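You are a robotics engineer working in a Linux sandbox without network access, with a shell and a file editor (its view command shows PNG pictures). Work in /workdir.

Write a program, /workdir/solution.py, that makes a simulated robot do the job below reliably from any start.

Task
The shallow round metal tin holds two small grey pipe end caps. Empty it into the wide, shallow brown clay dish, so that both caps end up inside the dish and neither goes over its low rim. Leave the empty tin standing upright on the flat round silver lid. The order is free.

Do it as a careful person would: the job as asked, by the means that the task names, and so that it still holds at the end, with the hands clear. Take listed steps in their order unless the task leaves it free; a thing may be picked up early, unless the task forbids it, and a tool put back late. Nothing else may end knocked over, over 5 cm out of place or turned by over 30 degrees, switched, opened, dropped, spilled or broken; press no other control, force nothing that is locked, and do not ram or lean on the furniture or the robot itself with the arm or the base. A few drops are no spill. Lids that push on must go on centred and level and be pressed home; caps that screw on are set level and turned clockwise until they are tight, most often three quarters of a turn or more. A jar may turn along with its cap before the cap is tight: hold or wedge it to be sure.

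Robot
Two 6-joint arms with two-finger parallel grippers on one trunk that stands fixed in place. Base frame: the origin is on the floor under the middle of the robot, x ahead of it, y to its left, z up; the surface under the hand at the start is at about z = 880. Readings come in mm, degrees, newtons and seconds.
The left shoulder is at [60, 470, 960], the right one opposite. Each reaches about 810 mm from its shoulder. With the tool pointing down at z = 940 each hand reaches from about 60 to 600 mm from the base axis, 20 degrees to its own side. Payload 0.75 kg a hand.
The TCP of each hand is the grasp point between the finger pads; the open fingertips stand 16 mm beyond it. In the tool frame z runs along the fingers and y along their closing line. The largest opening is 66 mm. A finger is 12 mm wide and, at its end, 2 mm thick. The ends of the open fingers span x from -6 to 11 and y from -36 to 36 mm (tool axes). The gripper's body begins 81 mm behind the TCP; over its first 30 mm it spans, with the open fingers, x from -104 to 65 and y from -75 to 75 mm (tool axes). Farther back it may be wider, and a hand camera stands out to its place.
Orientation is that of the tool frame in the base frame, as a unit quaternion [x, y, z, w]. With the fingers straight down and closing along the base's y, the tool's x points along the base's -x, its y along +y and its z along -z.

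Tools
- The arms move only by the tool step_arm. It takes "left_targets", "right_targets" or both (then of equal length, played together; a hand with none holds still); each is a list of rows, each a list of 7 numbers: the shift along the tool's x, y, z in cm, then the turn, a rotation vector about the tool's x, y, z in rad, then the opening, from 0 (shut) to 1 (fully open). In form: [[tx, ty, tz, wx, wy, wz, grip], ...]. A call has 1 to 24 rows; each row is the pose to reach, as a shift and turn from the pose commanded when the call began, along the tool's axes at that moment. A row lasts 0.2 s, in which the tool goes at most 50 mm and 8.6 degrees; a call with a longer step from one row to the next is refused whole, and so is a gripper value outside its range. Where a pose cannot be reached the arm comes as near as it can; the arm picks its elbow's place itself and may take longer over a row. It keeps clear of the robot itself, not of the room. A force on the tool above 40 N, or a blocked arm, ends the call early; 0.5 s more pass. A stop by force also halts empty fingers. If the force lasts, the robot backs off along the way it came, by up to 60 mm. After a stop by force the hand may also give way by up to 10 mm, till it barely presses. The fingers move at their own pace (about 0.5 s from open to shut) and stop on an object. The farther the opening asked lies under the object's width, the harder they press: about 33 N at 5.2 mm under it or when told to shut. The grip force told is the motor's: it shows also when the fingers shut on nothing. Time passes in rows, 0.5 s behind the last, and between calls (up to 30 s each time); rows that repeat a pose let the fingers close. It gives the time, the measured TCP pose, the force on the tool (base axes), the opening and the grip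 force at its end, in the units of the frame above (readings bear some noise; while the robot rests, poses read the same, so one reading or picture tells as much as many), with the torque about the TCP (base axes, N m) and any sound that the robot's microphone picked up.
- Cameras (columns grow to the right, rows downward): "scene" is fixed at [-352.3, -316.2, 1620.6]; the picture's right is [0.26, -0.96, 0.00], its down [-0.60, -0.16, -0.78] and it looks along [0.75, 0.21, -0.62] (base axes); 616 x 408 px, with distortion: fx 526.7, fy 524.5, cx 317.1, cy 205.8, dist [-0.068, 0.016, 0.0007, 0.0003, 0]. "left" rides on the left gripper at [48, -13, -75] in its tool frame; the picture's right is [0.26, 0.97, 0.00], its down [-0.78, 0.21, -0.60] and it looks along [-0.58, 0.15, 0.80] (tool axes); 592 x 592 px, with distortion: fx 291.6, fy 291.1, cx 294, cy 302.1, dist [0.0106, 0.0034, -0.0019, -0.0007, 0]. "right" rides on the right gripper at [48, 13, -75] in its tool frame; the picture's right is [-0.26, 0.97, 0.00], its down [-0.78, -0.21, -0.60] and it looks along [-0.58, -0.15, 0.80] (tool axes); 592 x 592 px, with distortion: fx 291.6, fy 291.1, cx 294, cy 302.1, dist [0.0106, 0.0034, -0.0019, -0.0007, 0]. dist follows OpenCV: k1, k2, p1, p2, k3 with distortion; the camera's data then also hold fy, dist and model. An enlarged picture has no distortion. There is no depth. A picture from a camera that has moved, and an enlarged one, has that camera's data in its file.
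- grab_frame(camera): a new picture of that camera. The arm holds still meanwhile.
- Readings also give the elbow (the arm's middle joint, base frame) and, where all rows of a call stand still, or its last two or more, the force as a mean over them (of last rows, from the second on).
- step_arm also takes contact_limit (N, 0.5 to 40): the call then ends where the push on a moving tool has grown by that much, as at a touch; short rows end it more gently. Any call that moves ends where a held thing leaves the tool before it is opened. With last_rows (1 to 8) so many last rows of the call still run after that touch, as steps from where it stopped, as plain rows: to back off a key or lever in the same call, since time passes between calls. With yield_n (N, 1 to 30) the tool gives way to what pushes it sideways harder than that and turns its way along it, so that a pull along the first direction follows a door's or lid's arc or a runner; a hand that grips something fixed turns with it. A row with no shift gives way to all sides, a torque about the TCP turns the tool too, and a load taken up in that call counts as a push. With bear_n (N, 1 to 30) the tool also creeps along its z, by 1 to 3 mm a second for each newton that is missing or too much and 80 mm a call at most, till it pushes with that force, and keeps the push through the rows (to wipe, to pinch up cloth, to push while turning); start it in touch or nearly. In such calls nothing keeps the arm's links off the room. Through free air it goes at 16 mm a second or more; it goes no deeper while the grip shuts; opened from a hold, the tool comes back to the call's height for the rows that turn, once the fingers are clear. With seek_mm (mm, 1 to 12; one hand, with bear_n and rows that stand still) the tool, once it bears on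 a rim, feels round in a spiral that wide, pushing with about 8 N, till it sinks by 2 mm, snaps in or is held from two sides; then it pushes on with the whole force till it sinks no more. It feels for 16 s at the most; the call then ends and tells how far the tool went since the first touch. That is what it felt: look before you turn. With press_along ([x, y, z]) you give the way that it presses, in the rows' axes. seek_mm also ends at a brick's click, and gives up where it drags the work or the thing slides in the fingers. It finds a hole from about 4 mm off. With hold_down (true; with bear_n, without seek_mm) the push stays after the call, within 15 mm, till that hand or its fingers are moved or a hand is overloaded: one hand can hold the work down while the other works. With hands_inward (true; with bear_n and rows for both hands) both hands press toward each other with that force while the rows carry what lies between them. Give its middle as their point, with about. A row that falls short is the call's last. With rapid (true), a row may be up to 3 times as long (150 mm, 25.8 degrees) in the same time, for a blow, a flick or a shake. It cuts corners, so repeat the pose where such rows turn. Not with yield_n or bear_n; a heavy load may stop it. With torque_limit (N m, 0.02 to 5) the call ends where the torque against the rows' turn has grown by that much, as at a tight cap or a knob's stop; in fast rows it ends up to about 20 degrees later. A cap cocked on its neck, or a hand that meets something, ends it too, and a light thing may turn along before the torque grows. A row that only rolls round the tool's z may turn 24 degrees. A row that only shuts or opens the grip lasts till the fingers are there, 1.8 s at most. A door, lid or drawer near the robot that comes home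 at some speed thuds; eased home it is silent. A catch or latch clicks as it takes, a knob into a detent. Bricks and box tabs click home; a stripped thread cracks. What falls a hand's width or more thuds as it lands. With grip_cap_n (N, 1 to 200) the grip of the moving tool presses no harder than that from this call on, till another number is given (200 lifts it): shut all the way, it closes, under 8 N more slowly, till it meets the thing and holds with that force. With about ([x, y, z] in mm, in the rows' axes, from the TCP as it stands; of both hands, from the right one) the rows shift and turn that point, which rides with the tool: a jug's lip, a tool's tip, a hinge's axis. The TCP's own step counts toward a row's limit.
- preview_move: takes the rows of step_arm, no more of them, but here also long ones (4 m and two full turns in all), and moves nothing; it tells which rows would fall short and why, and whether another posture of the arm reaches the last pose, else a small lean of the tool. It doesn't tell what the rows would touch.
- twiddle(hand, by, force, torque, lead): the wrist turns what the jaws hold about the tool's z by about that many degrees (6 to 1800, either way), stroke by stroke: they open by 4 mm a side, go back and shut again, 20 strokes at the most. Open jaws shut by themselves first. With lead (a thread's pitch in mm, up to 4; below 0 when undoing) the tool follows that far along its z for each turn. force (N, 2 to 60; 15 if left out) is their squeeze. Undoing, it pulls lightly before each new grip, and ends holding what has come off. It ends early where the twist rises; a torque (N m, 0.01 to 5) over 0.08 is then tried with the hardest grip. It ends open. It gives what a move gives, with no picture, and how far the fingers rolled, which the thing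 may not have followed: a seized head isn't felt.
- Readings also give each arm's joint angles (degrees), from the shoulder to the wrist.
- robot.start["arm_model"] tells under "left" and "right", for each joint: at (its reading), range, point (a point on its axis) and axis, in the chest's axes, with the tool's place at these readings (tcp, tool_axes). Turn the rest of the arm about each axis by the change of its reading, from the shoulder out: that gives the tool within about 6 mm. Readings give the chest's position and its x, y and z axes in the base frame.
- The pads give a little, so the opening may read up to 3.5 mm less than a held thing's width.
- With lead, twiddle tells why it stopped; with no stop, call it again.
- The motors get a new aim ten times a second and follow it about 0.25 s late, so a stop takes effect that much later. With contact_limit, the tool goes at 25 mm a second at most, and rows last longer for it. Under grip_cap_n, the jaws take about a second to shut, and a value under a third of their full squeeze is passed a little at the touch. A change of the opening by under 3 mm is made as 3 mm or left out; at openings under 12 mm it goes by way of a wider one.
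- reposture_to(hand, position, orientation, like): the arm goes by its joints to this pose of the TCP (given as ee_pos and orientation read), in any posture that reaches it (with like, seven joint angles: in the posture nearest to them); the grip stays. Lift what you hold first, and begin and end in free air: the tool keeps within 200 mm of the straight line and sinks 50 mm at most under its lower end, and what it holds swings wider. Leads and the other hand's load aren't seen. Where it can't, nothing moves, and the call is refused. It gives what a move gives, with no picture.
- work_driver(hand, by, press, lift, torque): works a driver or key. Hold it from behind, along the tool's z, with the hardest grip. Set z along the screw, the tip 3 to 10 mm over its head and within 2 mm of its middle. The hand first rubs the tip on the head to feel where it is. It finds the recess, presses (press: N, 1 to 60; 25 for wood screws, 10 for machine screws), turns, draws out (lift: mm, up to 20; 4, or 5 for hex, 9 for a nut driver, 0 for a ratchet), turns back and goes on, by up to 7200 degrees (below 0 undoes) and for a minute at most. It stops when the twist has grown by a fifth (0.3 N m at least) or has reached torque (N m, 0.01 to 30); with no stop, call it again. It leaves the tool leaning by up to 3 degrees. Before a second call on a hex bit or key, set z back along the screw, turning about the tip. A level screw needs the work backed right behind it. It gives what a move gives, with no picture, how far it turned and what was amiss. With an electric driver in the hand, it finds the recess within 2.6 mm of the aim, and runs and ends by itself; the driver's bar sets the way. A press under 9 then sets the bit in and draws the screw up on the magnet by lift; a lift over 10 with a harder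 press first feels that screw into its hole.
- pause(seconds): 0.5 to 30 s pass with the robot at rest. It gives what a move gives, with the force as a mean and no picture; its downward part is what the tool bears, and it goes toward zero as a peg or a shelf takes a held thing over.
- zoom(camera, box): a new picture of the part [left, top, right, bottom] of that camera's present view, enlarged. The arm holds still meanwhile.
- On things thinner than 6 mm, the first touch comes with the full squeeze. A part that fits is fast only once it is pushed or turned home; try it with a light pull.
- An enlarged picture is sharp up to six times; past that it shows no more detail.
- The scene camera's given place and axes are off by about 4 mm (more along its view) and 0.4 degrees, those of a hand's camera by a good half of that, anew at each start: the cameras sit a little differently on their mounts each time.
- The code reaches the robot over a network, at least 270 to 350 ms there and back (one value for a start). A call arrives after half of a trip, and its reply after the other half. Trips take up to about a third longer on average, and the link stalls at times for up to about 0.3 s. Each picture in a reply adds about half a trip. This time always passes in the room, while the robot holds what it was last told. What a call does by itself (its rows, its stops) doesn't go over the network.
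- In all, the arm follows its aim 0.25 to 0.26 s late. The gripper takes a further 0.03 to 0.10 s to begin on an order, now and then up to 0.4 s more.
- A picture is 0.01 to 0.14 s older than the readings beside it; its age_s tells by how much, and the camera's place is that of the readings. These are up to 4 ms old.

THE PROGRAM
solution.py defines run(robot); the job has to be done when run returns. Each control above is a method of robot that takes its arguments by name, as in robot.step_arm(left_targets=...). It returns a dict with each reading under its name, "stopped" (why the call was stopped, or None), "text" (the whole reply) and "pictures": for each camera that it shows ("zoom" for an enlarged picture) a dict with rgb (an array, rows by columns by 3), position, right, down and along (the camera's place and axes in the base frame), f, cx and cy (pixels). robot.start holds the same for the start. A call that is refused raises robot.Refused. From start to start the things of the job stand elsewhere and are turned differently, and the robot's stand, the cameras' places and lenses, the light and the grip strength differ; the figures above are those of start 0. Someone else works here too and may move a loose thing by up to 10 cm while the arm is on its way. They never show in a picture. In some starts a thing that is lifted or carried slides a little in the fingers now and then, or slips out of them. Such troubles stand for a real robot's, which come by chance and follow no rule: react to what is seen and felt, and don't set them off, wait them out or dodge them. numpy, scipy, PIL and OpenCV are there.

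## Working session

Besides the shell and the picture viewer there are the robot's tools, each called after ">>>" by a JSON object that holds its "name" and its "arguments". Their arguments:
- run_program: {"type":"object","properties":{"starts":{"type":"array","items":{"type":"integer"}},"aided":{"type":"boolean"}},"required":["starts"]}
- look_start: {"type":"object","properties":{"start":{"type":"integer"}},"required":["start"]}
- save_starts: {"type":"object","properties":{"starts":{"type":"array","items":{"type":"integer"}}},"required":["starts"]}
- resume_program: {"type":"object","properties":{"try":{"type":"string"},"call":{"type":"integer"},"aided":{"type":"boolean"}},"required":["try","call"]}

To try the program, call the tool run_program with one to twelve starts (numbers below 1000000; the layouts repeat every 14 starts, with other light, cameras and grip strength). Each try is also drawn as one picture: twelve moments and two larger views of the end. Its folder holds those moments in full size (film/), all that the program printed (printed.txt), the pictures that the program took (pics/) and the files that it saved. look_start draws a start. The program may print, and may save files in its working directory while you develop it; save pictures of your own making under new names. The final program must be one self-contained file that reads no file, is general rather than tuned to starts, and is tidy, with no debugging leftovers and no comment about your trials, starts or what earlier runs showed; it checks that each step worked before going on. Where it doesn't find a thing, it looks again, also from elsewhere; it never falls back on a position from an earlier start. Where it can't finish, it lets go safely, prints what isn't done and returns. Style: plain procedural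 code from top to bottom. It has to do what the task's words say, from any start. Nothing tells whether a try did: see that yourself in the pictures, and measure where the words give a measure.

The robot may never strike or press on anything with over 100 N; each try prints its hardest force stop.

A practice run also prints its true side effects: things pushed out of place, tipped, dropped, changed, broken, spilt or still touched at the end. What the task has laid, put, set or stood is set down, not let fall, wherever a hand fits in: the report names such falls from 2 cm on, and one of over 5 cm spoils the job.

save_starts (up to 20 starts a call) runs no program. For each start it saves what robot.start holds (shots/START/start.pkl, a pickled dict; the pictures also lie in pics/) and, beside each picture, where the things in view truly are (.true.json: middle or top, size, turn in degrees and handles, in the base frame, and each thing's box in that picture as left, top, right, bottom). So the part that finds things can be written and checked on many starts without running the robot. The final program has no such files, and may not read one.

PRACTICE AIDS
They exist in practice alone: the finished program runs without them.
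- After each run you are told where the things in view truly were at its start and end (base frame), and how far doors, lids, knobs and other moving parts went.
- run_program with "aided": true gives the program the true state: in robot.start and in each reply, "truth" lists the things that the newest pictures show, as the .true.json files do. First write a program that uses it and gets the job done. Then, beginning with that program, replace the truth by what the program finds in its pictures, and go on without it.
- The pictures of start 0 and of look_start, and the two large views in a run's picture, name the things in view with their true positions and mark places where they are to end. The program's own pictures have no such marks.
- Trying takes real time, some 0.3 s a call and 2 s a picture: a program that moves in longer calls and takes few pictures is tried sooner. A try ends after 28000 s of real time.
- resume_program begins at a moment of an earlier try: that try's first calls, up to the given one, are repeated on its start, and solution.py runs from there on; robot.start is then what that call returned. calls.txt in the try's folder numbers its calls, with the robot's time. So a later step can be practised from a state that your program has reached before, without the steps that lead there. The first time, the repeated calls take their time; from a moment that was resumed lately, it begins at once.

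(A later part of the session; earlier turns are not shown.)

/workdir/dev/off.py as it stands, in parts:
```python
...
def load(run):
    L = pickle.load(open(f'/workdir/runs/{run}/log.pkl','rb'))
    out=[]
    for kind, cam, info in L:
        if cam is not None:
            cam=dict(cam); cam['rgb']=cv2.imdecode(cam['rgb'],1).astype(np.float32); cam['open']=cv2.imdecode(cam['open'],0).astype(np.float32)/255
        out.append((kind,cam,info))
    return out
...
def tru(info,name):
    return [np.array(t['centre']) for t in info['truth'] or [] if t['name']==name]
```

>>> {"name": "run_program", "arguments": {"starts": [46,47,48,49,50], "aided": true}}

```text
start 46: the program ran to its end; ended at 164 s after 82 calls; force stops 0; side effects: none; picture: runs/020_start46/film.png
truly, at the start (base frame, mm): pipe end cap middle [460.0, -150.0, 893.0], turned -90.0 degrees; clay dish middle [460.0, -310.0, 898.0], turned -90.0 degrees; pipe end cap middle [460.0, -190.0, 893.0], turned -90.0 degrees; pad tin middle [460.0, -170.0, 895.0], turned -90.0 degrees; tin lid middle [447.0, -48.0, 882.0], turned -166.0 degrees; forty millimetre deck screw middle [318.0, -361.0, 883.0], turned -60.0 degrees; forty millimetre deck screw middle [366.0, -343.0, 883.0], turned -20.0 degrees; tap spout middle [632.0, 569.0, 976.0], turned to -40.0 degrees (shut -60.0, open 60.0); motor oil can middle [455.0, -515.0, 1047.0], turned -94.0 degrees; forty millimetre deck screw middle [312.0, -85.0, 883.0], turned -72.0 degrees; forty millimetre deck screw middle [355.0, -80.0, 883.0], turned -5.0 degrees; tap lever middle [726.0, 472.0, 998.0], turned to -0.0 degrees (shut 0.0, open 30.0); rusty nipple middle [559.0, -204.0, 894.0], turned -102.0 degrees; duct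 tape middle [336.0, -7.0, 905.0], turned -90.0 degrees; pole clamp middle [553.0, -55.0, 1059.0], turned -90.0 degrees; coffee maker stop button middle [671.0, -230.0, 1112.0], slid to -0.0 (shut 0.0, open 4.0)
truly, at the end (base frame, mm): pipe end cap middle [426.0, -344.0, 895.0], turned -57.0 degrees; clay dish middle [460.0, -310.0, 898.0], turned -90.0 degrees; pipe end cap middle [412.0, -320.0, 895.0], turned -80.0 degrees; pad tin middle [449.0, -45.0, 899.0], turned 161.0 degrees; forty millimetre deck screw middle [312.0, -85.0, 883.0], turned -72.0 degrees; forty millimetre deck screw middle [355.0, -80.0, 883.0], turned -5.0 degrees; forty millimetre deck screw middle [366.0, -343.0, 883.0], turned -20.0 degrees; forty millimetre deck screw middle [318.0, -361.0, 883.0], turned -60.0 degrees; duct tape middle [336.0, -7.0, 905.0], turned -90.0 degrees; tap spout middle [632.0, 569.0, 976.0], turned to -40.0 degrees (shut -60.0, open 60.0); pole clamp middle [553.0, -55.0, 1059.0], turned -90.0 degrees; rusty nipple middle [559.0, -204.0, 894.0], turned -102.0 degrees; tap lever middle [726.0, 472.0, 998.0], turned to -0.0 degrees (shut 0.0, open 30.0); motor oil can middle [455.0, -515.0, 1047.0], turned -94.0 degrees; corroded flat bar middle [621.0, -190.0, 912.0], turned -102.0 degrees; old pipe middle [614.0, -188.0, 892.0], turned -89.0 degrees
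truly, parts that move: tap spout turns from -60 (shut) to 60 (open) degrees: -40 at the start, -40 to -40 on the way, -40 at the end; tap lever turns from 0 (shut) to 30 (open) degrees: -0 at the start, -0 to -0 on the way, -0 at the end; coffee maker stop button slides from 0 (shut) to 4 (open) mm: -0 at the start, -0 to -0 on the way, -0 at the end; brew button slides from 0 (shut) to 4 (open) mm: -0 at the start, -0 to -0 on the way, -0 at the end; coffee pad drawer slides from 0 (shut) to 95 (open) mm: 0 at the start, 0 to 0 on the way, 0 at the end
Setback: the tin is not in the fingers

start 47: the program ran to its end; ended at 256 s after 134 calls; force stops 0; side effects: oil can was pushed out of place; picture: runs/020_start47/film.png
truly, at the start (base frame, mm): pipe end cap middle [460.0, -200.0, 893.0], turned -90.0 degrees; clay dish middle [460.0, -360.0, 898.0], turned -90.0 degrees; pipe end cap middle [460.0, -240.0, 893.0], turned -90.0 degrees; pad tin middle [460.0, -220.0, 895.0], turned -90.0 degrees; tin lid middle [439.0, -61.0, 882.0], turned 180.0 degrees; motor oil can middle [455.0, -565.0, 1047.0], turned -94.0 degrees; forty millimetre deck screw middle [318.0, -411.0, 883.0], turned -60.0 degrees; forty millimetre deck screw middle [366.0, -393.0, 883.0], turned -20.0 degrees; tap spout middle [632.0, 519.0, 976.0], turned to -40.0 degrees (shut -60.0, open 60.0); tap lever middle [726.0, 422.0, 998.0], turned to -0.0 degrees (shut 0.0, open 30.0); sprinkler base middle [640.0, -443.0, 931.0], turned -90.0 degrees; black hose middle [638.0, -396.0, 913.0]; rusty nipple middle [559.0, -254.0, 894.0], turned -102.0 degrees; coffee maker stop button middle [671.0, -280.0, 1112.0], slid to -0.0 (shut 0.0, open 4.0); forty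 millimetre deck screw middle [312.0, -135.0, 883.0], turned -72.0 degrees; forty millimetre deck screw middle [355.0, -130.0, 883.0], turned -5.0 degrees
truly, at the end (base frame, mm): pipe end cap middle [454.0, -329.0, 896.0], turned -22.0 degrees; clay dish middle [460.0, -360.0, 898.0], turned -90.0 degrees; pipe end cap middle [433.0, -403.0, 895.0], turned -51.0 degrees; pad tin middle [443.0, -59.0, 899.0], turned -61.0 degrees; forty millimetre deck screw middle [312.0, -135.0, 883.0], turned -72.0 degrees; forty millimetre deck screw middle [355.0, -130.0, 883.0], turned -5.0 degrees; forty millimetre deck screw middle [366.0, -393.0, 883.0], turned -20.0 degrees; forty millimetre deck screw middle [318.0, -411.0, 883.0], turned -60.0 degrees; duct tape middle [336.0, -57.0, 905.0], turned -90.0 degrees; tap spout middle [632.0, 519.0, 976.0], turned to -40.0 degrees (shut -60.0, open 60.0); pole clamp middle [553.0, -105.0, 1059.0], turned -90.0 degrees; rusty nipple middle [559.0, -254.0, 894.0], turned -102.0 degrees; tap lever middle [726.0, 422.0, 998.0], turned to -0.0 degrees (shut 0.0, open 30.0); corroded flat bar middle [621.0, -240.0, 912.0], turned -102.0 degrees; old pipe middle [614.0, -238.0, 892.0], turned -89.0 degrees; coffee maker stop button middle [671.0, -280.0, 1112.0], slid to -0.0 (shut 0.0, open 4.0)
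truly, parts that move: tap spout turns from -60 (shut) to 60 (open) degrees: -40 at the start, -40 to -40 on the way, -40 at the end; tap lever turns from 0 (shut) to 30 (open) degrees: -0 at the start, -0 to -0 on the way, -0 at the end; coffee maker stop button slides from 0 (shut) to 4 (open) mm: -0 at the start, -0 to -0 on the way, -0 at the end; brew button slides from 0 (shut) to 4 (open) mm: -0 at the start, -0 to -0 on the way, -0 at the end
Setback: a place is out of reach

start 48: the program ran to its end; ended at 268 s after 128 calls; force stops 0; side effects: none; picture: runs/020_start48/film.png
truly, at the start (base frame, mm): pipe end cap middle [339.0, -200.0, 893.0], turned -92.0 degrees; clay dish middle [410.0, -360.0, 898.0], turned -90.0 degrees; pipe end cap middle [337.0, -240.0, 893.0], turned -92.0 degrees; pad tin middle [338.0, -220.0, 895.0], turned -92.0 degrees; tin lid middle [375.0, -116.0, 882.0], turned -90.0 degrees; tap spout middle [582.0, 519.0, 976.0], turned to -40.0 degrees (shut -60.0, open 60.0); forty millimetre deck screw middle [268.0, -411.0, 883.0], turned -60.0 degrees; forty millimetre deck screw middle [316.0, -393.0, 883.0], turned -20.0 degrees; forty millimetre deck screw middle [262.0, -135.0, 883.0], turned -72.0 degrees; motor oil can middle [405.0, -565.0, 1047.0], turned -94.0 degrees; tap lever middle [676.0, 422.0, 998.0], turned to -0.0 degrees (shut 0.0, open 30.0); forty millimetre deck screw middle [305.0, -130.0, 883.0], turned -5.0 degrees; rusty nipple middle [509.0, -254.0, 894.0], turned -102.0 degrees; duct tape middle [286.0, -57.0, 905.0], turned -90.0 degrees; pole clamp middle [503.0, -105.0, 1059.0], turned -90.0 degrees; coffee maker stop button middle [621.0, -280.0, 1112.0],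 slid to -0.0 (shut 0.0, open 4.0)
truly, at the end (base frame, mm): pipe end cap middle [387.0, -377.0, 896.0], turned 72.0 degrees; clay dish middle [411.0, -360.0, 898.0], turned -89.0 degrees; pipe end cap middle [377.0, -398.0, 895.0], turned 122.0 degrees; pad tin middle [375.0, -115.0, 899.0], turned -92.0 degrees; tap spout middle [582.0, 519.0, 976.0], turned to -40.0 degrees (shut -60.0, open 60.0); forty millimetre deck screw middle [262.0, -135.0, 883.0], turned -72.0 degrees; forty millimetre deck screw middle [305.0, -130.0, 883.0], turned -5.0 degrees; forty millimetre deck screw middle [316.0, -393.0, 883.0], turned -20.0 degrees; forty millimetre deck screw middle [268.0, -411.0, 883.0], turned -60.0 degrees; pole clamp middle [503.0, -105.0, 1059.0], turned -90.0 degrees; duct tape middle [286.0, -57.0, 905.0], turned -90.0 degrees; rusty nipple middle [509.0, -254.0, 894.0], turned -102.0 degrees; tap lever middle [676.0, 422.0, 998.0], turned to -0.0 degrees (shut 0.0, open 30.0); corroded flat bar middle [571.0, -240.0, 912.0], turned -102.0 degrees; old pipe middle [564.0, -238.0, 892.0], turned -89.0 degrees; motor oil can middle [405.0, -565.0, 1047.0], turned -94.0 degrees
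truly, parts that move: tap spout turns from -60 (shut) to 60 (open) degrees: -40 at the start, -40 to -40 on the way, -40 at the end; tap lever turns from 0 (shut) to 30 (open) degrees: -0 at the start, -0 to -0 on the way, -0 at the end; coffee maker stop button slides from 0 (shut) to 4 (open) mm: -0 at the start, -0 to -0 on the way, -0 at the end; coffee pad drawer slides from 0 (shut) to 95 (open) mm: 0 at the start, 0 to 0 on the way, 0 at the end
Setback: the tin is not in the fingers
Setback: the tin could not be gripped

start 49: the program ran to its end; ended at 145 s after 73 calls; force stops 0; side effects: endcap on the floor; picture: runs/020_start49/film.png
truly, at the start (base frame, mm): pipe end cap middle [460.0, -150.0, 893.0], turned -90.0 degrees; clay dish middle [460.0, -310.0, 898.0], turned -90.0 degrees; pipe end cap middle [460.0, -190.0, 893.0], turned -90.0 degrees; pad tin middle [460.0, -170.0, 895.0], turned -90.0 degrees; tin lid middle [448.0, -40.0, 882.0], turned -91.0 degrees; duct tape middle [336.0, -7.0, 905.0], turned -90.0 degrees; forty millimetre deck screw middle [312.0, -85.0, 883.0], turned -72.0 degrees; forty millimetre deck screw middle [355.0, -80.0, 883.0], turned -5.0 degrees; pole clamp middle [553.0, -55.0, 1059.0], turned -90.0 degrees; drip emitter middle [496.0, 69.0, 890.0], turned -90.0 degrees; forty millimetre deck screw middle [318.0, -361.0, 883.0], turned -60.0 degrees; forty millimetre deck screw middle [366.0, -343.0, 883.0], turned -20.0 degrees; motor oil can middle [455.0, -515.0, 1047.0], turned -94.0 degrees; coffee maker stop button middle [671.0, -230.0, 1112.0], slid to -0.0 (shut 0.0, open 4.0); brew button middle [673.0, -190.0, 1112.0], slid to -0.0 (shut 0.0, open 4.0); rusty nipple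 middle [559.0, -204.0, 894.0], turned -102.0 degrees
truly, at the end (base frame, mm): pipe end cap middle [380.0, -224.0, 889.0], turned -83.0 degrees; clay dish middle [460.0, -310.0, 898.0], turned -90.0 degrees; pipe end cap middle [161.0, -310.0, 13.0], turned 43.0 degrees; pad tin middle [450.0, -42.0, 899.0], turned -30.0 degrees; tin lid middle [448.0, -40.0, 882.0], turned -91.0 degrees; forty millimetre deck screw middle [312.0, -85.0, 883.0], turned -72.0 degrees; forty millimetre deck screw middle [355.0, -80.0, 883.0], turned -5.0 degrees; forty millimetre deck screw middle [366.0, -343.0, 883.0], turned -20.0 degrees; forty millimetre deck screw middle [318.0, -361.0, 883.0], turned -60.0 degrees; duct tape middle [336.0, -7.0, 905.0], turned -90.0 degrees; pole clamp middle [553.0, -55.0, 1059.0], turned -90.0 degrees; rusty nipple middle [559.0, -204.0, 894.0], turned -102.0 degrees; motor oil can middle [455.0, -515.0, 1047.0], turned -94.0 degrees; corroded flat bar middle [621.0, -190.0, 912.0], turned -102.0 degrees; old pipe middle [614.0, -188.0, 892.0], turned -89.0 degrees; coffee maker stop button middle [671.0, -230.0, 1112.0], slid to -0.0 (shut 0.0, open 4.0)
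truly, parts that move: coffee maker stop button slides from 0 (shut) to 4 (open) mm: -0 at the start, -0 to -0 on the way, -0 at the end; brew button slides from 0 (shut) to 4 (open) mm: -0 at the start, -0 to -0 on the way, -0 at the end; tap spout turns from -60 (shut) to 60 (open) degrees: -40 at the start, -40 to -40 on the way, -40 at the end; coffee pad drawer slides from 0 (shut) to 95 (open) mm: 0 at the start, 0 to 0 on the way, 0 at the end
Not done: 2 of the caps are not in the dish.

start 50: the program ran to its end; ended at 258 s after 128 calls; force stops 0; side effects: none; picture: runs/020_start50/film.png
truly, at the start (base frame, mm): pipe end cap middle [460.0, -150.0, 893.0], turned -90.0 degrees; clay dish middle [460.0, -310.0, 898.0], turned -90.0 degrees; pipe end cap middle [460.0, -190.0, 893.0], turned -90.0 degrees; pad tin middle [460.0, -170.0, 895.0], turned -90.0 degrees; tin lid middle [441.0, -9.0, 882.0], turned -179.0 degrees; duct tape middle [336.0, -7.0, 905.0], turned -90.0 degrees; forty millimetre deck screw middle [366.0, -343.0, 883.0], turned -20.0 degrees; forty millimetre deck screw middle [318.0, -361.0, 883.0], turned -60.0 degrees; motor oil can middle [455.0, -515.0, 1047.0], turned -94.0 degrees; forty millimetre deck screw middle [312.0, -85.0, 883.0], turned -72.0 degrees; forty millimetre deck screw middle [355.0, -80.0, 883.0], turned -5.0 degrees; pole clamp middle [553.0, -55.0, 1059.0], turned -90.0 degrees; drip emitter middle [496.0, 69.0, 890.0], turned -90.0 degrees; rusty nipple middle [559.0, -204.0, 894.0], turned -102.0 degrees; coffee maker stop button middle [671.0, -230.0, 1112.0], slid to -0.0 (shut 0.0, open 4.0); brew button middle [673.0, -190.0, 1112.0], slid to -0.0 (shut 0.0,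 open 4.0)
truly, at the end (base frame, mm): pipe end cap middle [450.0, -78.0, 889.0], turned 47.0 degrees; clay dish middle [462.0, -311.0, 898.0], turned -91.0 degrees; pipe end cap middle [411.0, -323.0, 895.0], turned 179.0 degrees; pad tin middle [441.0, -3.0, 899.0], turned -168.0 degrees; tin lid middle [442.0, -8.0, 882.0], turned -179.0 degrees; forty millimetre deck screw middle [312.0, -85.0, 883.0], turned -72.0 degrees; forty millimetre deck screw middle [355.0, -80.0, 883.0], turned -5.0 degrees; forty millimetre deck screw middle [366.0, -343.0, 883.0], turned -20.0 degrees; forty millimetre deck screw middle [318.0, -361.0, 883.0], turned -60.0 degrees; duct tape middle [336.0, -7.0, 905.0], turned -90.0 degrees; pole clamp middle [553.0, -55.0, 1059.0], turned -90.0 degrees; rusty nipple middle [559.0, -204.0, 894.0], turned -102.0 degrees; motor oil can middle [455.0, -515.0, 1047.0], turned -94.0 degrees; corroded flat bar middle [621.0, -190.0, 912.0], turned -102.0 degrees; old pipe middle [614.0, -188.0, 892.0], turned -89.0 degrees; corroded pipe middle [641.0, -195.0, 891.0], turned -89.0 degrees
truly, parts that move: coffee maker stop button slides from 0 (shut) to 4 (open) mm: -0 at the start, -0 to -0 on the way, -0 at the end; brew button slides from 0 (shut) to 4 (open) mm: -0 at the start, -0 to -0 on the way, -0 at the end; coffee pad drawer slides from 0 (shut) to 95 (open) mm: 0 at the start, 0 to 0 on the way, 0 at the end
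Setback: the tin is not in the fingers
Not done: 1 of the caps are not in the dish.
```

```bash
cd /workdir; cat > dev/o1.py <<'E'
exec(open('/workdir/dev/off.py').read())
last=None
for i,(k,c,info) in enumerate(load(sys.argv[1])):
    if k=='stance': continue
    p=tru(info,'motor oil can')
    if p and (last is None or norm(p[0]-last)>0.5): print(i,k,info['n'],p[0]); last=p[0]
E
python dev/o1.py 020_start47; grep -n -E "^== fetch|SETBACK|cap_on|stance" runs/020_start47/trace.txt | tail -32 | cut -c1-60 | tr -s ' ' | tr '\n' '|'; grep -E "cap_on|look #" runs/020_start49/trace.txt | tail -12 | cut -c1-24 | tr -s ' '| tr '\n' '|';  grep -E "cap_on|look #" runs/020_start50/trace.txt | tail -12 | cut -c1-24 | tr -s ' '| tr '\n' '|'
```

```text
0 scene 8 [ 455. -565. 1047.]
51 look 117 [ 482. -679. 1047.]
11: stance -8 lean 37|17: stance -18 lean 37|21: stance 23 lean 37|28: stance -43 lean 28|49: SETBACK in pour a place is out of reach|52: stance 7 lean 29|70: stance -3 lean 37|79: stance 18 lean 37|83: stance 8 lean 37|90: stance -73 lean 37|99: stance 27 lean 28|133: stance 17 lean 49|139: stance 12 lean 28|157: stance -3 lean 37|166: stance -31 lean 37|170: stance -20 lean 37|177: stance -75 lean 37| look #26 True [('cap',| look #29 True [('cap',| cap_on_counter None| look #31 True [('cap',| cap_on_counter None| look #33 True [('cap',| cap_on_counter None| look #35 True [('cap',| cap_on_counter None| look #37 True [('cap',| cap_on_counter None| look #38 True [('cap',| look #55 True [('cap',| look #58 True [('cap',| cap_on_counter None| look #60 True [('cap',| cap_on_counter None| look #62 True [('cap',| cap_on_counter None| look #64 True [('cap',| cap_on_counter None| look #66 True [('cap',| cap_on_counter None| look #67 True [('cap',|
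```

View /workdir/runs/020_start47/film.png

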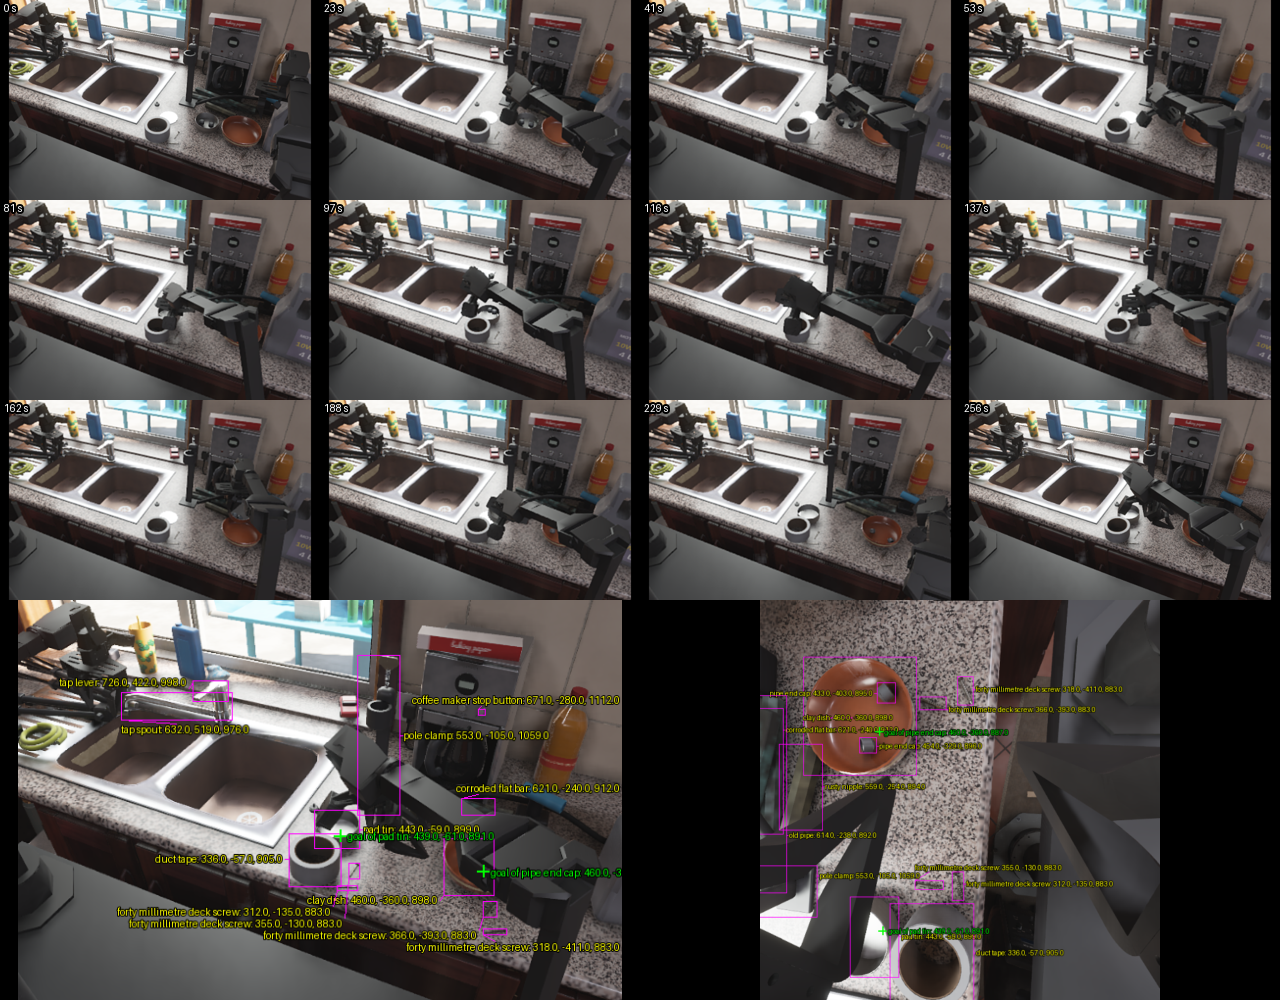

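```bash
cd /workdir && wc -l dev/main.py && sed -n 1,380p dev/main.py
```

```text
1064 dev/main.py
"""Tip the caps from the tin into the clay dish, then stand the tin on the lid (right arm).

All places are measured in one frame, that of a top view of the counter taken by the scene
camera. Matching the counter's grain in a hand picture to that view tells where the hand truly
is. Poses are 4 x 4 matrices, in mm; angles are in degrees.
"""
import cv2
import numpy as np
from numpy.linalg import inv, norm
from scipy.optimize import least_squares
from scipy.spatial.transform import Rotation

TOP = 880.0                                 # height of the counter
TIN_R, TIN_H, TIN_FLOOR = 46.0, 30.0, 4.0
DISH_R, DISH_H, DISH_FLOOR = 75.0, 37.0, 6.0
LID_R, LID_H = 39.6, 4.0
CAP_R, CAP_H = 10.5, 18.0
RIMS = {'dish': (DISH_R, DISH_H), 'tin': (TIN_R, TIN_H), 'lid': (LID_R, LID_H)}
SURE = {'dish': 0.3, 'tin': 0.5, 'lid': 0.45}   # the least likeness that counts as found
AREA = (180, -680), (760, 160)              # the counter within the right arm's reach
JOINTS = [0, 1, 3, 4, 5, 6]
FULL_OPENING = 66.0
FINGERTIP = np.array([4.0, 0, 16])          # in the tool's frame
UP = np.array([0, 0, 1.0])
BEST_LEAN = 28                              # of the hand at the grip; more would wedge the curved wall out
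POURING_LEAN = 12                           # with less, the hand keeps the tin's lip too high over the dish
GRIP_DEPTH = 17.0
GRIP_FORCE = 28.0
CARRY_FLOOR = TOP + DISH_H + 10


class Setback(Exception):
    """A step did not work out."""


# ---------------------------------------------------------------- geometry

def turn(axis, degrees):
    return Rotation.from_euler(axis, degrees, degrees=True).as_matrix()


def pose(R=np.eye(3), p=(0, 0, 0)):
    T = np.eye(4)
    T[:3, :3], T[:3, 3] = R, p
    return T


def nudge(v):
    return pose(Rotation.from_rotvec(v[3:], degrees=True).as_matrix(), v[:3])


def gap(A, B):
    """Shift and turn that lead from B to A."""
    return np.r_[A[:3, 3] - B[:3, 3], Rotation.from_matrix(A[:3, :3] @ B[:3, :3].T).as_rotvec(degrees=True)]


def place(T, points):
    return np.asarray(points, float) @ T[:3, :3].T + T[:3, 3]


def raised(T, height):
    return pose(p=(0, 0, height)) @ T


def circle(radius, z=0.0, n=72):
    a = np.arange(n) * 2 * np.pi / n
    return np.c_[radius * np.cos(a), radius * np.sin(a), np.full(n, z)]


TIN_BODY = np.r_[circle(TIN_R), circle(TIN_R, -TIN_H)]


def grid(lo, hi, z, step=1.0):
    X, Y = np.meshgrid(np.arange(lo[0], hi[0], step), np.arange(lo[1], hi[1], step))
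    return np.stack([X, Y, np.full_like(X, z, float)], -1).astype(float)


def tilt_of(T):
    return np.degrees(np.arccos(np.clip(T[2, 2], -1, 1)))


def hand_pose(point, heading, lean):
    """Fingers down, then leant so that they point along the heading, with the camera on top."""
    return pose(turn('z', heading) @ turn('y', -lean) @ np.diag([1.0, -1, -1]), point)


def grip_pose(lean):
    """The hand on the tin's wall, in the tin's frame (origin in the rim's middle, lip along x)."""
    T = hand_pose((0, 0, 0), 0, lean)
    T[:3, 3] = np.array([GRIP_DEPTH * lean / 50, 1 - TIN_R, -GRIP_DEPTH]) - T[:3, :3] @ FINGERTIP
    return T


def hand_gap(points, opening):
    """Distance from points in the tool frame to the fingers, rail, cameras and wrist."""
    x, y, z = np.moveaxis(points, -1, 0)
    along = [-78, -62, -52, -38, 16]
    finger = ((np.interp(z, along, [-16, -22, -22, -16, 0]), np.interp(z, along, [6, 5, 4, 3, 0]), -78),
              (np.interp(z, along, [25, 32, 33, 24, 10]), np.interp(z, along, [26, 25, 25, 22, 2]), 16),
              (x, np.abs(y) - opening / 2, z))
    boxes = [((-20, -76, -103), (28, 76, -76)), ((23, 3, -97), (66, 23, -77)),
             ((-108, -24, -137), (-30, 24, -96)), ((-35, -35, -240), (35, 35, -100))]
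    parts = [finger] + [(lo, hi, (x, y, z)) for lo, hi in boxes]
    return np.min([np.sqrt(sum(np.maximum(np.maximum(a - v, v - b), 0) ** 2 for a, b, v in zip(*part)))
                   for part in parts], 0)


# ---------------------------------------------------------------- the arm

def arm_of(start):
    model = start['arm_model']['right']
    chest = pose(np.array(start['chest axes']).T, start['chest position'])
    axes = np.array(model['axis'])[JOINTS] @ chest[:3, :3].T
    tool = pose(Rotation.from_matrix(np.array(model['tool_axes']).T).as_matrix(), model['tcp'])
    limits = np.array(model['range'], float)[JOINTS]
    limits[2, 0] = 28                       # the elbow never straightens
    limits[5] *= 0.95                       # and the wrist stays off its stops
    return {'at': np.array(model['at'])[JOINTS], 'range': limits,
            'point': place(chest, np.array(model['point'])[JOINTS]),
            'axis': axes / norm(axes, axis=1)[:, None], 'tool': chest @ tool}


def chain(arm, q):
    """The tool's pose and each joint's point and axis at the angles q."""
    T, points, axes = np.eye(4), [], []
    turns = Rotation.from_rotvec(arm['axis'] * (q - arm['at'])[:, None], degrees=True).as_matrix()
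    for R, point, axis in zip(turns, arm['point'], arm['axis']):
        points.append(place(T, point))
        axes.append(T[:3, :3] @ axis)
        T = T @ pose(R, point - R @ point)
    return T @ arm['tool'], np.array(points), np.array(axes)


def forward(arm, q):
    return chain(arm, q)[0]


def solve(arm, T, q, planar=False):
    """Joint angles near q for the pose T, and how far they miss it. Planar: the forearm does not roll."""
    lever = 60 if planar else 200
    for _ in range(50):
        now, points, axes = chain(arm, q)
        miss = gap(T, now) * np.r_[1, 1, 1, [np.radians(lever)] * 3]
        J = np.c_[np.cross(axes, now[:3, 3] - points), axes * lever].T
        J[:, 3] *= not planar
        step = np.degrees(np.linalg.solve(J.T @ J + 25 * np.eye(6), J.T @ miss))
        if np.abs(step).max() < 0.005:
            break
        q = np.clip(q + step * min(1, 10 / np.abs(step).max()), *arm['range'].T)
    return q, norm(miss)


def read_pose(reply):
    return pose(Rotation.from_quat(reply['right_orientation']).as_matrix(), reply['right_ee_pos'])


def begin(robot):
    start = robot.start
    arm = arm_of(start)
    return {'robot': robot, 'arm': arm, 'reply': start, 'command': read_pose(start), 'opening': FULL_OPENING,
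            'aim': arm['at'].copy(), 'way': np.zeros(6),
            'lag': np.array([[0, 1.3, 0.5, 0, 0, 0], [0, -0.4, -0.35, 0, 0, 0]]),
            'mount': inv(read_pose(start)) @ camera_of(start['pictures']['right'])['T'],
            'scene': camera_of(start['pictures']['scene']), 'sightings': [], 'errors': np.zeros(18),
            'world': np.eye(4), 'map': None, 'bare': None, 'masks': {},
            'blocked': [], 'at': {}, 'slope': np.eye(3), 'grip': None, 'held': None, 'lifted': False, 'pours': 0}


def read_joints(S):
    return solve(S['arm'], read_pose(S['reply']), np.array(S['reply']['right_joint angles'])[JOINTS])[0]


def true_pose(S, q):
    return S['world'] @ forward(S['arm'], q + S['errors'][:6])


def here(S):
    return true_pose(S, read_joints(S))


def joints_for(S, T, q, planar=False):
    q, miss = solve(S['arm'], inv(S['world']) @ T, q + S['errors'][:6], planar)
    return q - S['errors'][:6], miss


def bearing(S, point):
    """Direction from the shoulder to a point."""
    x, y = (np.asarray(point)[:2] - place(S['world'], S['arm']['point'][0])[:2])
    return np.degrees(np.arctan2(y, x))


def heading_of(S, T):
    """The hand's heading, counted so that the wrist never has to wind through its stop."""
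    away = bearing(S, T[:3, 3])
    return away + (np.degrees(np.arctan2(T[0, 1], -T[1, 1])) - away + 320) % 360 - 320


def route(S, A, B, pivot=np.eye(4)):
    """Poses from A to B on which the pivot, a frame that rides with the tool, goes straight."""
    a, b = heading_of(S, A), heading_of(S, B)
    A, B = A @ pivot, B @ pivot
    first = turn('z', -a) @ A[:3, :3]
    swing = gap(pose(turn('z', -b) @ B[:3, :3]), pose(first))
    shift = B[:3, 3] - A[:3, 3]
    n = int(max(norm(shift) / 10, (abs(b - a) + norm(swing)) / 3)) + 1
    return [pose(turn('z', a + (b - a) * k) @ nudge(swing * k)[:3, :3] @ first, A[:3, 3] + shift * k) @ inv(pivot)
            for k in np.arange(1, n + 1) / n]


def plan(S, poses, planar=False):
    """Joint angles along the poses, or None if the arm cannot follow them."""
    path = [S['aim']]
    for T in poses:
        q, miss = joints_for(S, T, path[-1], planar)
        if miss > (8 if planar else 3):
            return None
        path.append(q)


def within_reach(S, poses):
    """The poses, bent toward the shoulder as far as it takes for the arm to follow them, or None."""
    inward = turn('z', bearing(S, poses[-1][:3, 3])) @ [-1, 0, 0]
    for bow in (0, 30, 60, 100):
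        bent = [pose(p=inward * bow * np.sin(np.pi * (k + 1) / len(poses))) @ T for k, T in enumerate(poses)]
        if plan(S, bent) is not None:
            return bent
    return None


def send(S, commands, **limits):
    """Play the commanded poses, as rows relative to the pose commanded before."""
    for first in range(0, len(commands), 24):
        part = commands[first:first + 24]
        steps = [gap(inv(S['command']) @ T, np.eye(4)) for T in part]
        rows = [[*map(float, s[:3] / 10), *map(float, np.radians(s[3:])), S['opening'] / FULL_OPENING] for s in steps]
        S['reply'] = S['robot'].step_arm(right_targets=rows, **limits)
        S['command'] = part[-1]
        if S['reply']['stopped']:
            S['command'], S['aim'] = read_pose(S['reply']), read_joints(S)
            raise Setback('the arm %s' % S['reply']['stopped'])
        if 'out of reach' in S['reply']['text']:
            S['command'], S['aim'] = read_pose(S['reply']), read_joints(S)
            S['reply'] = S['robot'].reposture_to(hand='right', position=S['reply']['right_ee_pos'],
                                                 orientation=S['reply']['right_orientation'],
                                                 like=S['reply']['right_joint angles'])
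            raise Setback('the arm fell short')


def follow(S, poses, mm=25, degrees=7, planar=False, free=True):
    """Go through true poses at a pace per row. Each joint is led by the lag it has shown that way."""
    if S['held'] is not None and not holding(S):
        raise Setback('the tin is not in the fingers')
    path = poses and plan(S, poses, planar)
    if path is None:
        raise Setback('a place is out of reach')
    tools = [forward(S['arm'], q) for q in path]
    spans = [max(norm(g[:3]) / mm, norm(g[3:]) / degrees, 1e-6) for g in map(gap, tools[1:], tools[:-1])]
    clock = np.r_[0, np.cumsum(spans)]
    commands = [S['command']]
    for t in np.linspace(0, clock[-1], int(clock[-1]) + 2)[1:]:
        q = np.array([np.interp(t, clock, column) for column in path.T])
        S['way'] = np.clip(S['way'] + (q - S['aim']) / 0.15, -1, 1)
        S['aim'] = q
        lag = (S['lag'][0] * (1 - S['way']) + S['lag'][1] * (1 + S['way'])) / 2
        T, last = forward(S['arm'], q - lag), commands[-1]
        g = gap(T, last)
        n = int(max(norm(g[:3]) / 48, norm(g[3:]) / 8.4)) + 1
        commands += [pose(nudge(g * k / n)[:3, :3] @ last[:3, :3], last[:3, 3] + g[:3] * k / n) for k in range(1, n + 1)]
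    send(S, commands[1:] + commands[-1:])
    if free and abs(S['aim'][4]) > 12:
        left = np.clip(read_joints(S) - S['aim'], -1, 1)
        S['lag'] += 0.8 * left * np.array([1 - S['way'], 1 + S['way']]) / 2


def way_to(S, T):
    return within_reach(S, route(S, true_pose(S, S['aim']), T))


def travel(S, *goals, **how):
    """Go to the first of the goals that can be reached."""
    follow(S, next(filter(None, (way_to(S, T) for T in goals)), None), **how)


def unbend(S):
    """If the wrist is bent up, as for pouring, bring the fingers down again."""
    if S['aim'][4] < 25:
        now = true_pose(S, S['aim'])
        high = raised(now, 40)
        ways = (route(S, now, high) + route(S, high, hand_pose(high[:3, 3], heading_of(S, now), lean))
                for lean in (0, -15, -30, -45))
        follow(S, next((way for way in ways if plan(S, way, True) is not None), None), planar=True)


def settle(S, T, within, **how):
    """Go to T and correct until the hand is there."""
    travel(S, T, **how)
    for _ in range(4):
        if norm(gap(T, here(S))[:3]) < within:
            return
        S['aim'] = read_joints(S)
        follow(S, [T])


def set_fingers(S, opening):
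    S['opening'] = opening
    send(S, [S['command']] * 4, grip_cap_n=GRIP_FORCE)


def holding(S):
    return S['opening'] == 0 and S['reply']['right_opening'] > 1.2


def park_left(robot):
    """Move the idle left hand aside if it is in the right arm's way."""
    x, y, z = robot.start['left_ee_pos']
    if y < 330:
        shift = Rotation.from_quat(robot.start['left_orientation']).inv().apply([min(300 - x, 0), 400 - y, max(1150 - z, 0)])
        n = int(norm(shift) / 35) + 1
        robot.step_arm(left_targets=[[*map(float, shift / 10 * k / n), 0, 0, 0, 1] for k in range(1, n + 1)])


# ---------------------------------------------------------------- pictures

def camera_of(picture):
    R = Rotation.from_matrix(np.array([picture['right'], picture['down'], picture['along']], float).T).as_matrix()
    rgb = np.asarray(picture['rgb'], np.float32)
    return {'T': pose(R, picture['position']), 'f': np.array([picture['f'], picture.get('fy', picture['f'])]),
            'c': np.array([picture['cx'], picture['cy']]), 'dist': picture.get('dist', np.zeros(5)),
            'rgb': rgb, 'open': np.ones(rgb.shape[:2], np.float32)}


def project(cam, points):
    P = place(inv(cam['T']), points)
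    depth = np.where(P[..., 2] > 0.3 * norm(P, axis=-1), P[..., 2], np.nan)
    x, y = P[..., 0] / depth, P[..., 1] / depth
    k1, k2, p1, p2, k3 = cam['dist']
    r2 = x * x + y * y
    s = 1 + r2 * (k1 + r2 * (k2 + r2 * k3))
    return np.stack([x * s + 2 * p1 * x * y + p2 * (r2 + 2 * x * x),
                     y * s + p1 * (r2 + 2 * y * y) + 2 * p2 * x * y], -1) * cam['f'] + cam['c']


def rays(cam, shape, step=1):
    """Points 1 mm deep on the lines of sight of every step-th pixel, taking the lens as ideal."""
    pixels = grid((step / 2 - 0.5,) * 2, (shape[1] - 0.5, shape[0] - 0.5), 1, step)
    pixels[..., :2] = (pixels[..., :2] - cam['c']) / cam['f']
    return pixels


def sample(image, pixels, border=cv2.BORDER_REPLICATE):
    pixels = np.nan_to_num(pixels, nan=-9).clip(-9, 9999).astype(np.float32)
    return cv2.remap(image, pixels, None, cv2.INTER_LINEAR, borderMode=border)


def view(cam, points):
    """The colours that a camera shows at a grid of points, and which of them it can see."""
    pixels = project(cam, points)
    return sample(cam['rgb'], pixels), sample(cam['open'], pixels, cv2.BORDER_CONSTANT) > 0.99


def blur(image, sigma):
    return cv2.GaussianBlur(np.asarray(image, np.float32), (0, 0), sigma)


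def disc(width):
    return cv2.getStructuringElement(cv2.MORPH_ELLIPSE, (width, width))


def grain(cam, points):
    rgb, seen = view(cam, points)
    grey = np.log(rgb.mean(2) + 10)
    return (blur(grey, 0.8) - blur(grey, 4)) * seen, seen


def edges(rgb, sigma=0.8):
    """Edge directions as doubled angles, of length near 1 on a clear edge."""
    logs = blur(np.log(rgb + 10), sigma)
    slope = cv2.Sobel(logs, -1, 1, 0) + 1j * cv2.Sobel(logs, -1, 0, 1)
    doubled = (slope * slope).sum(2)
```

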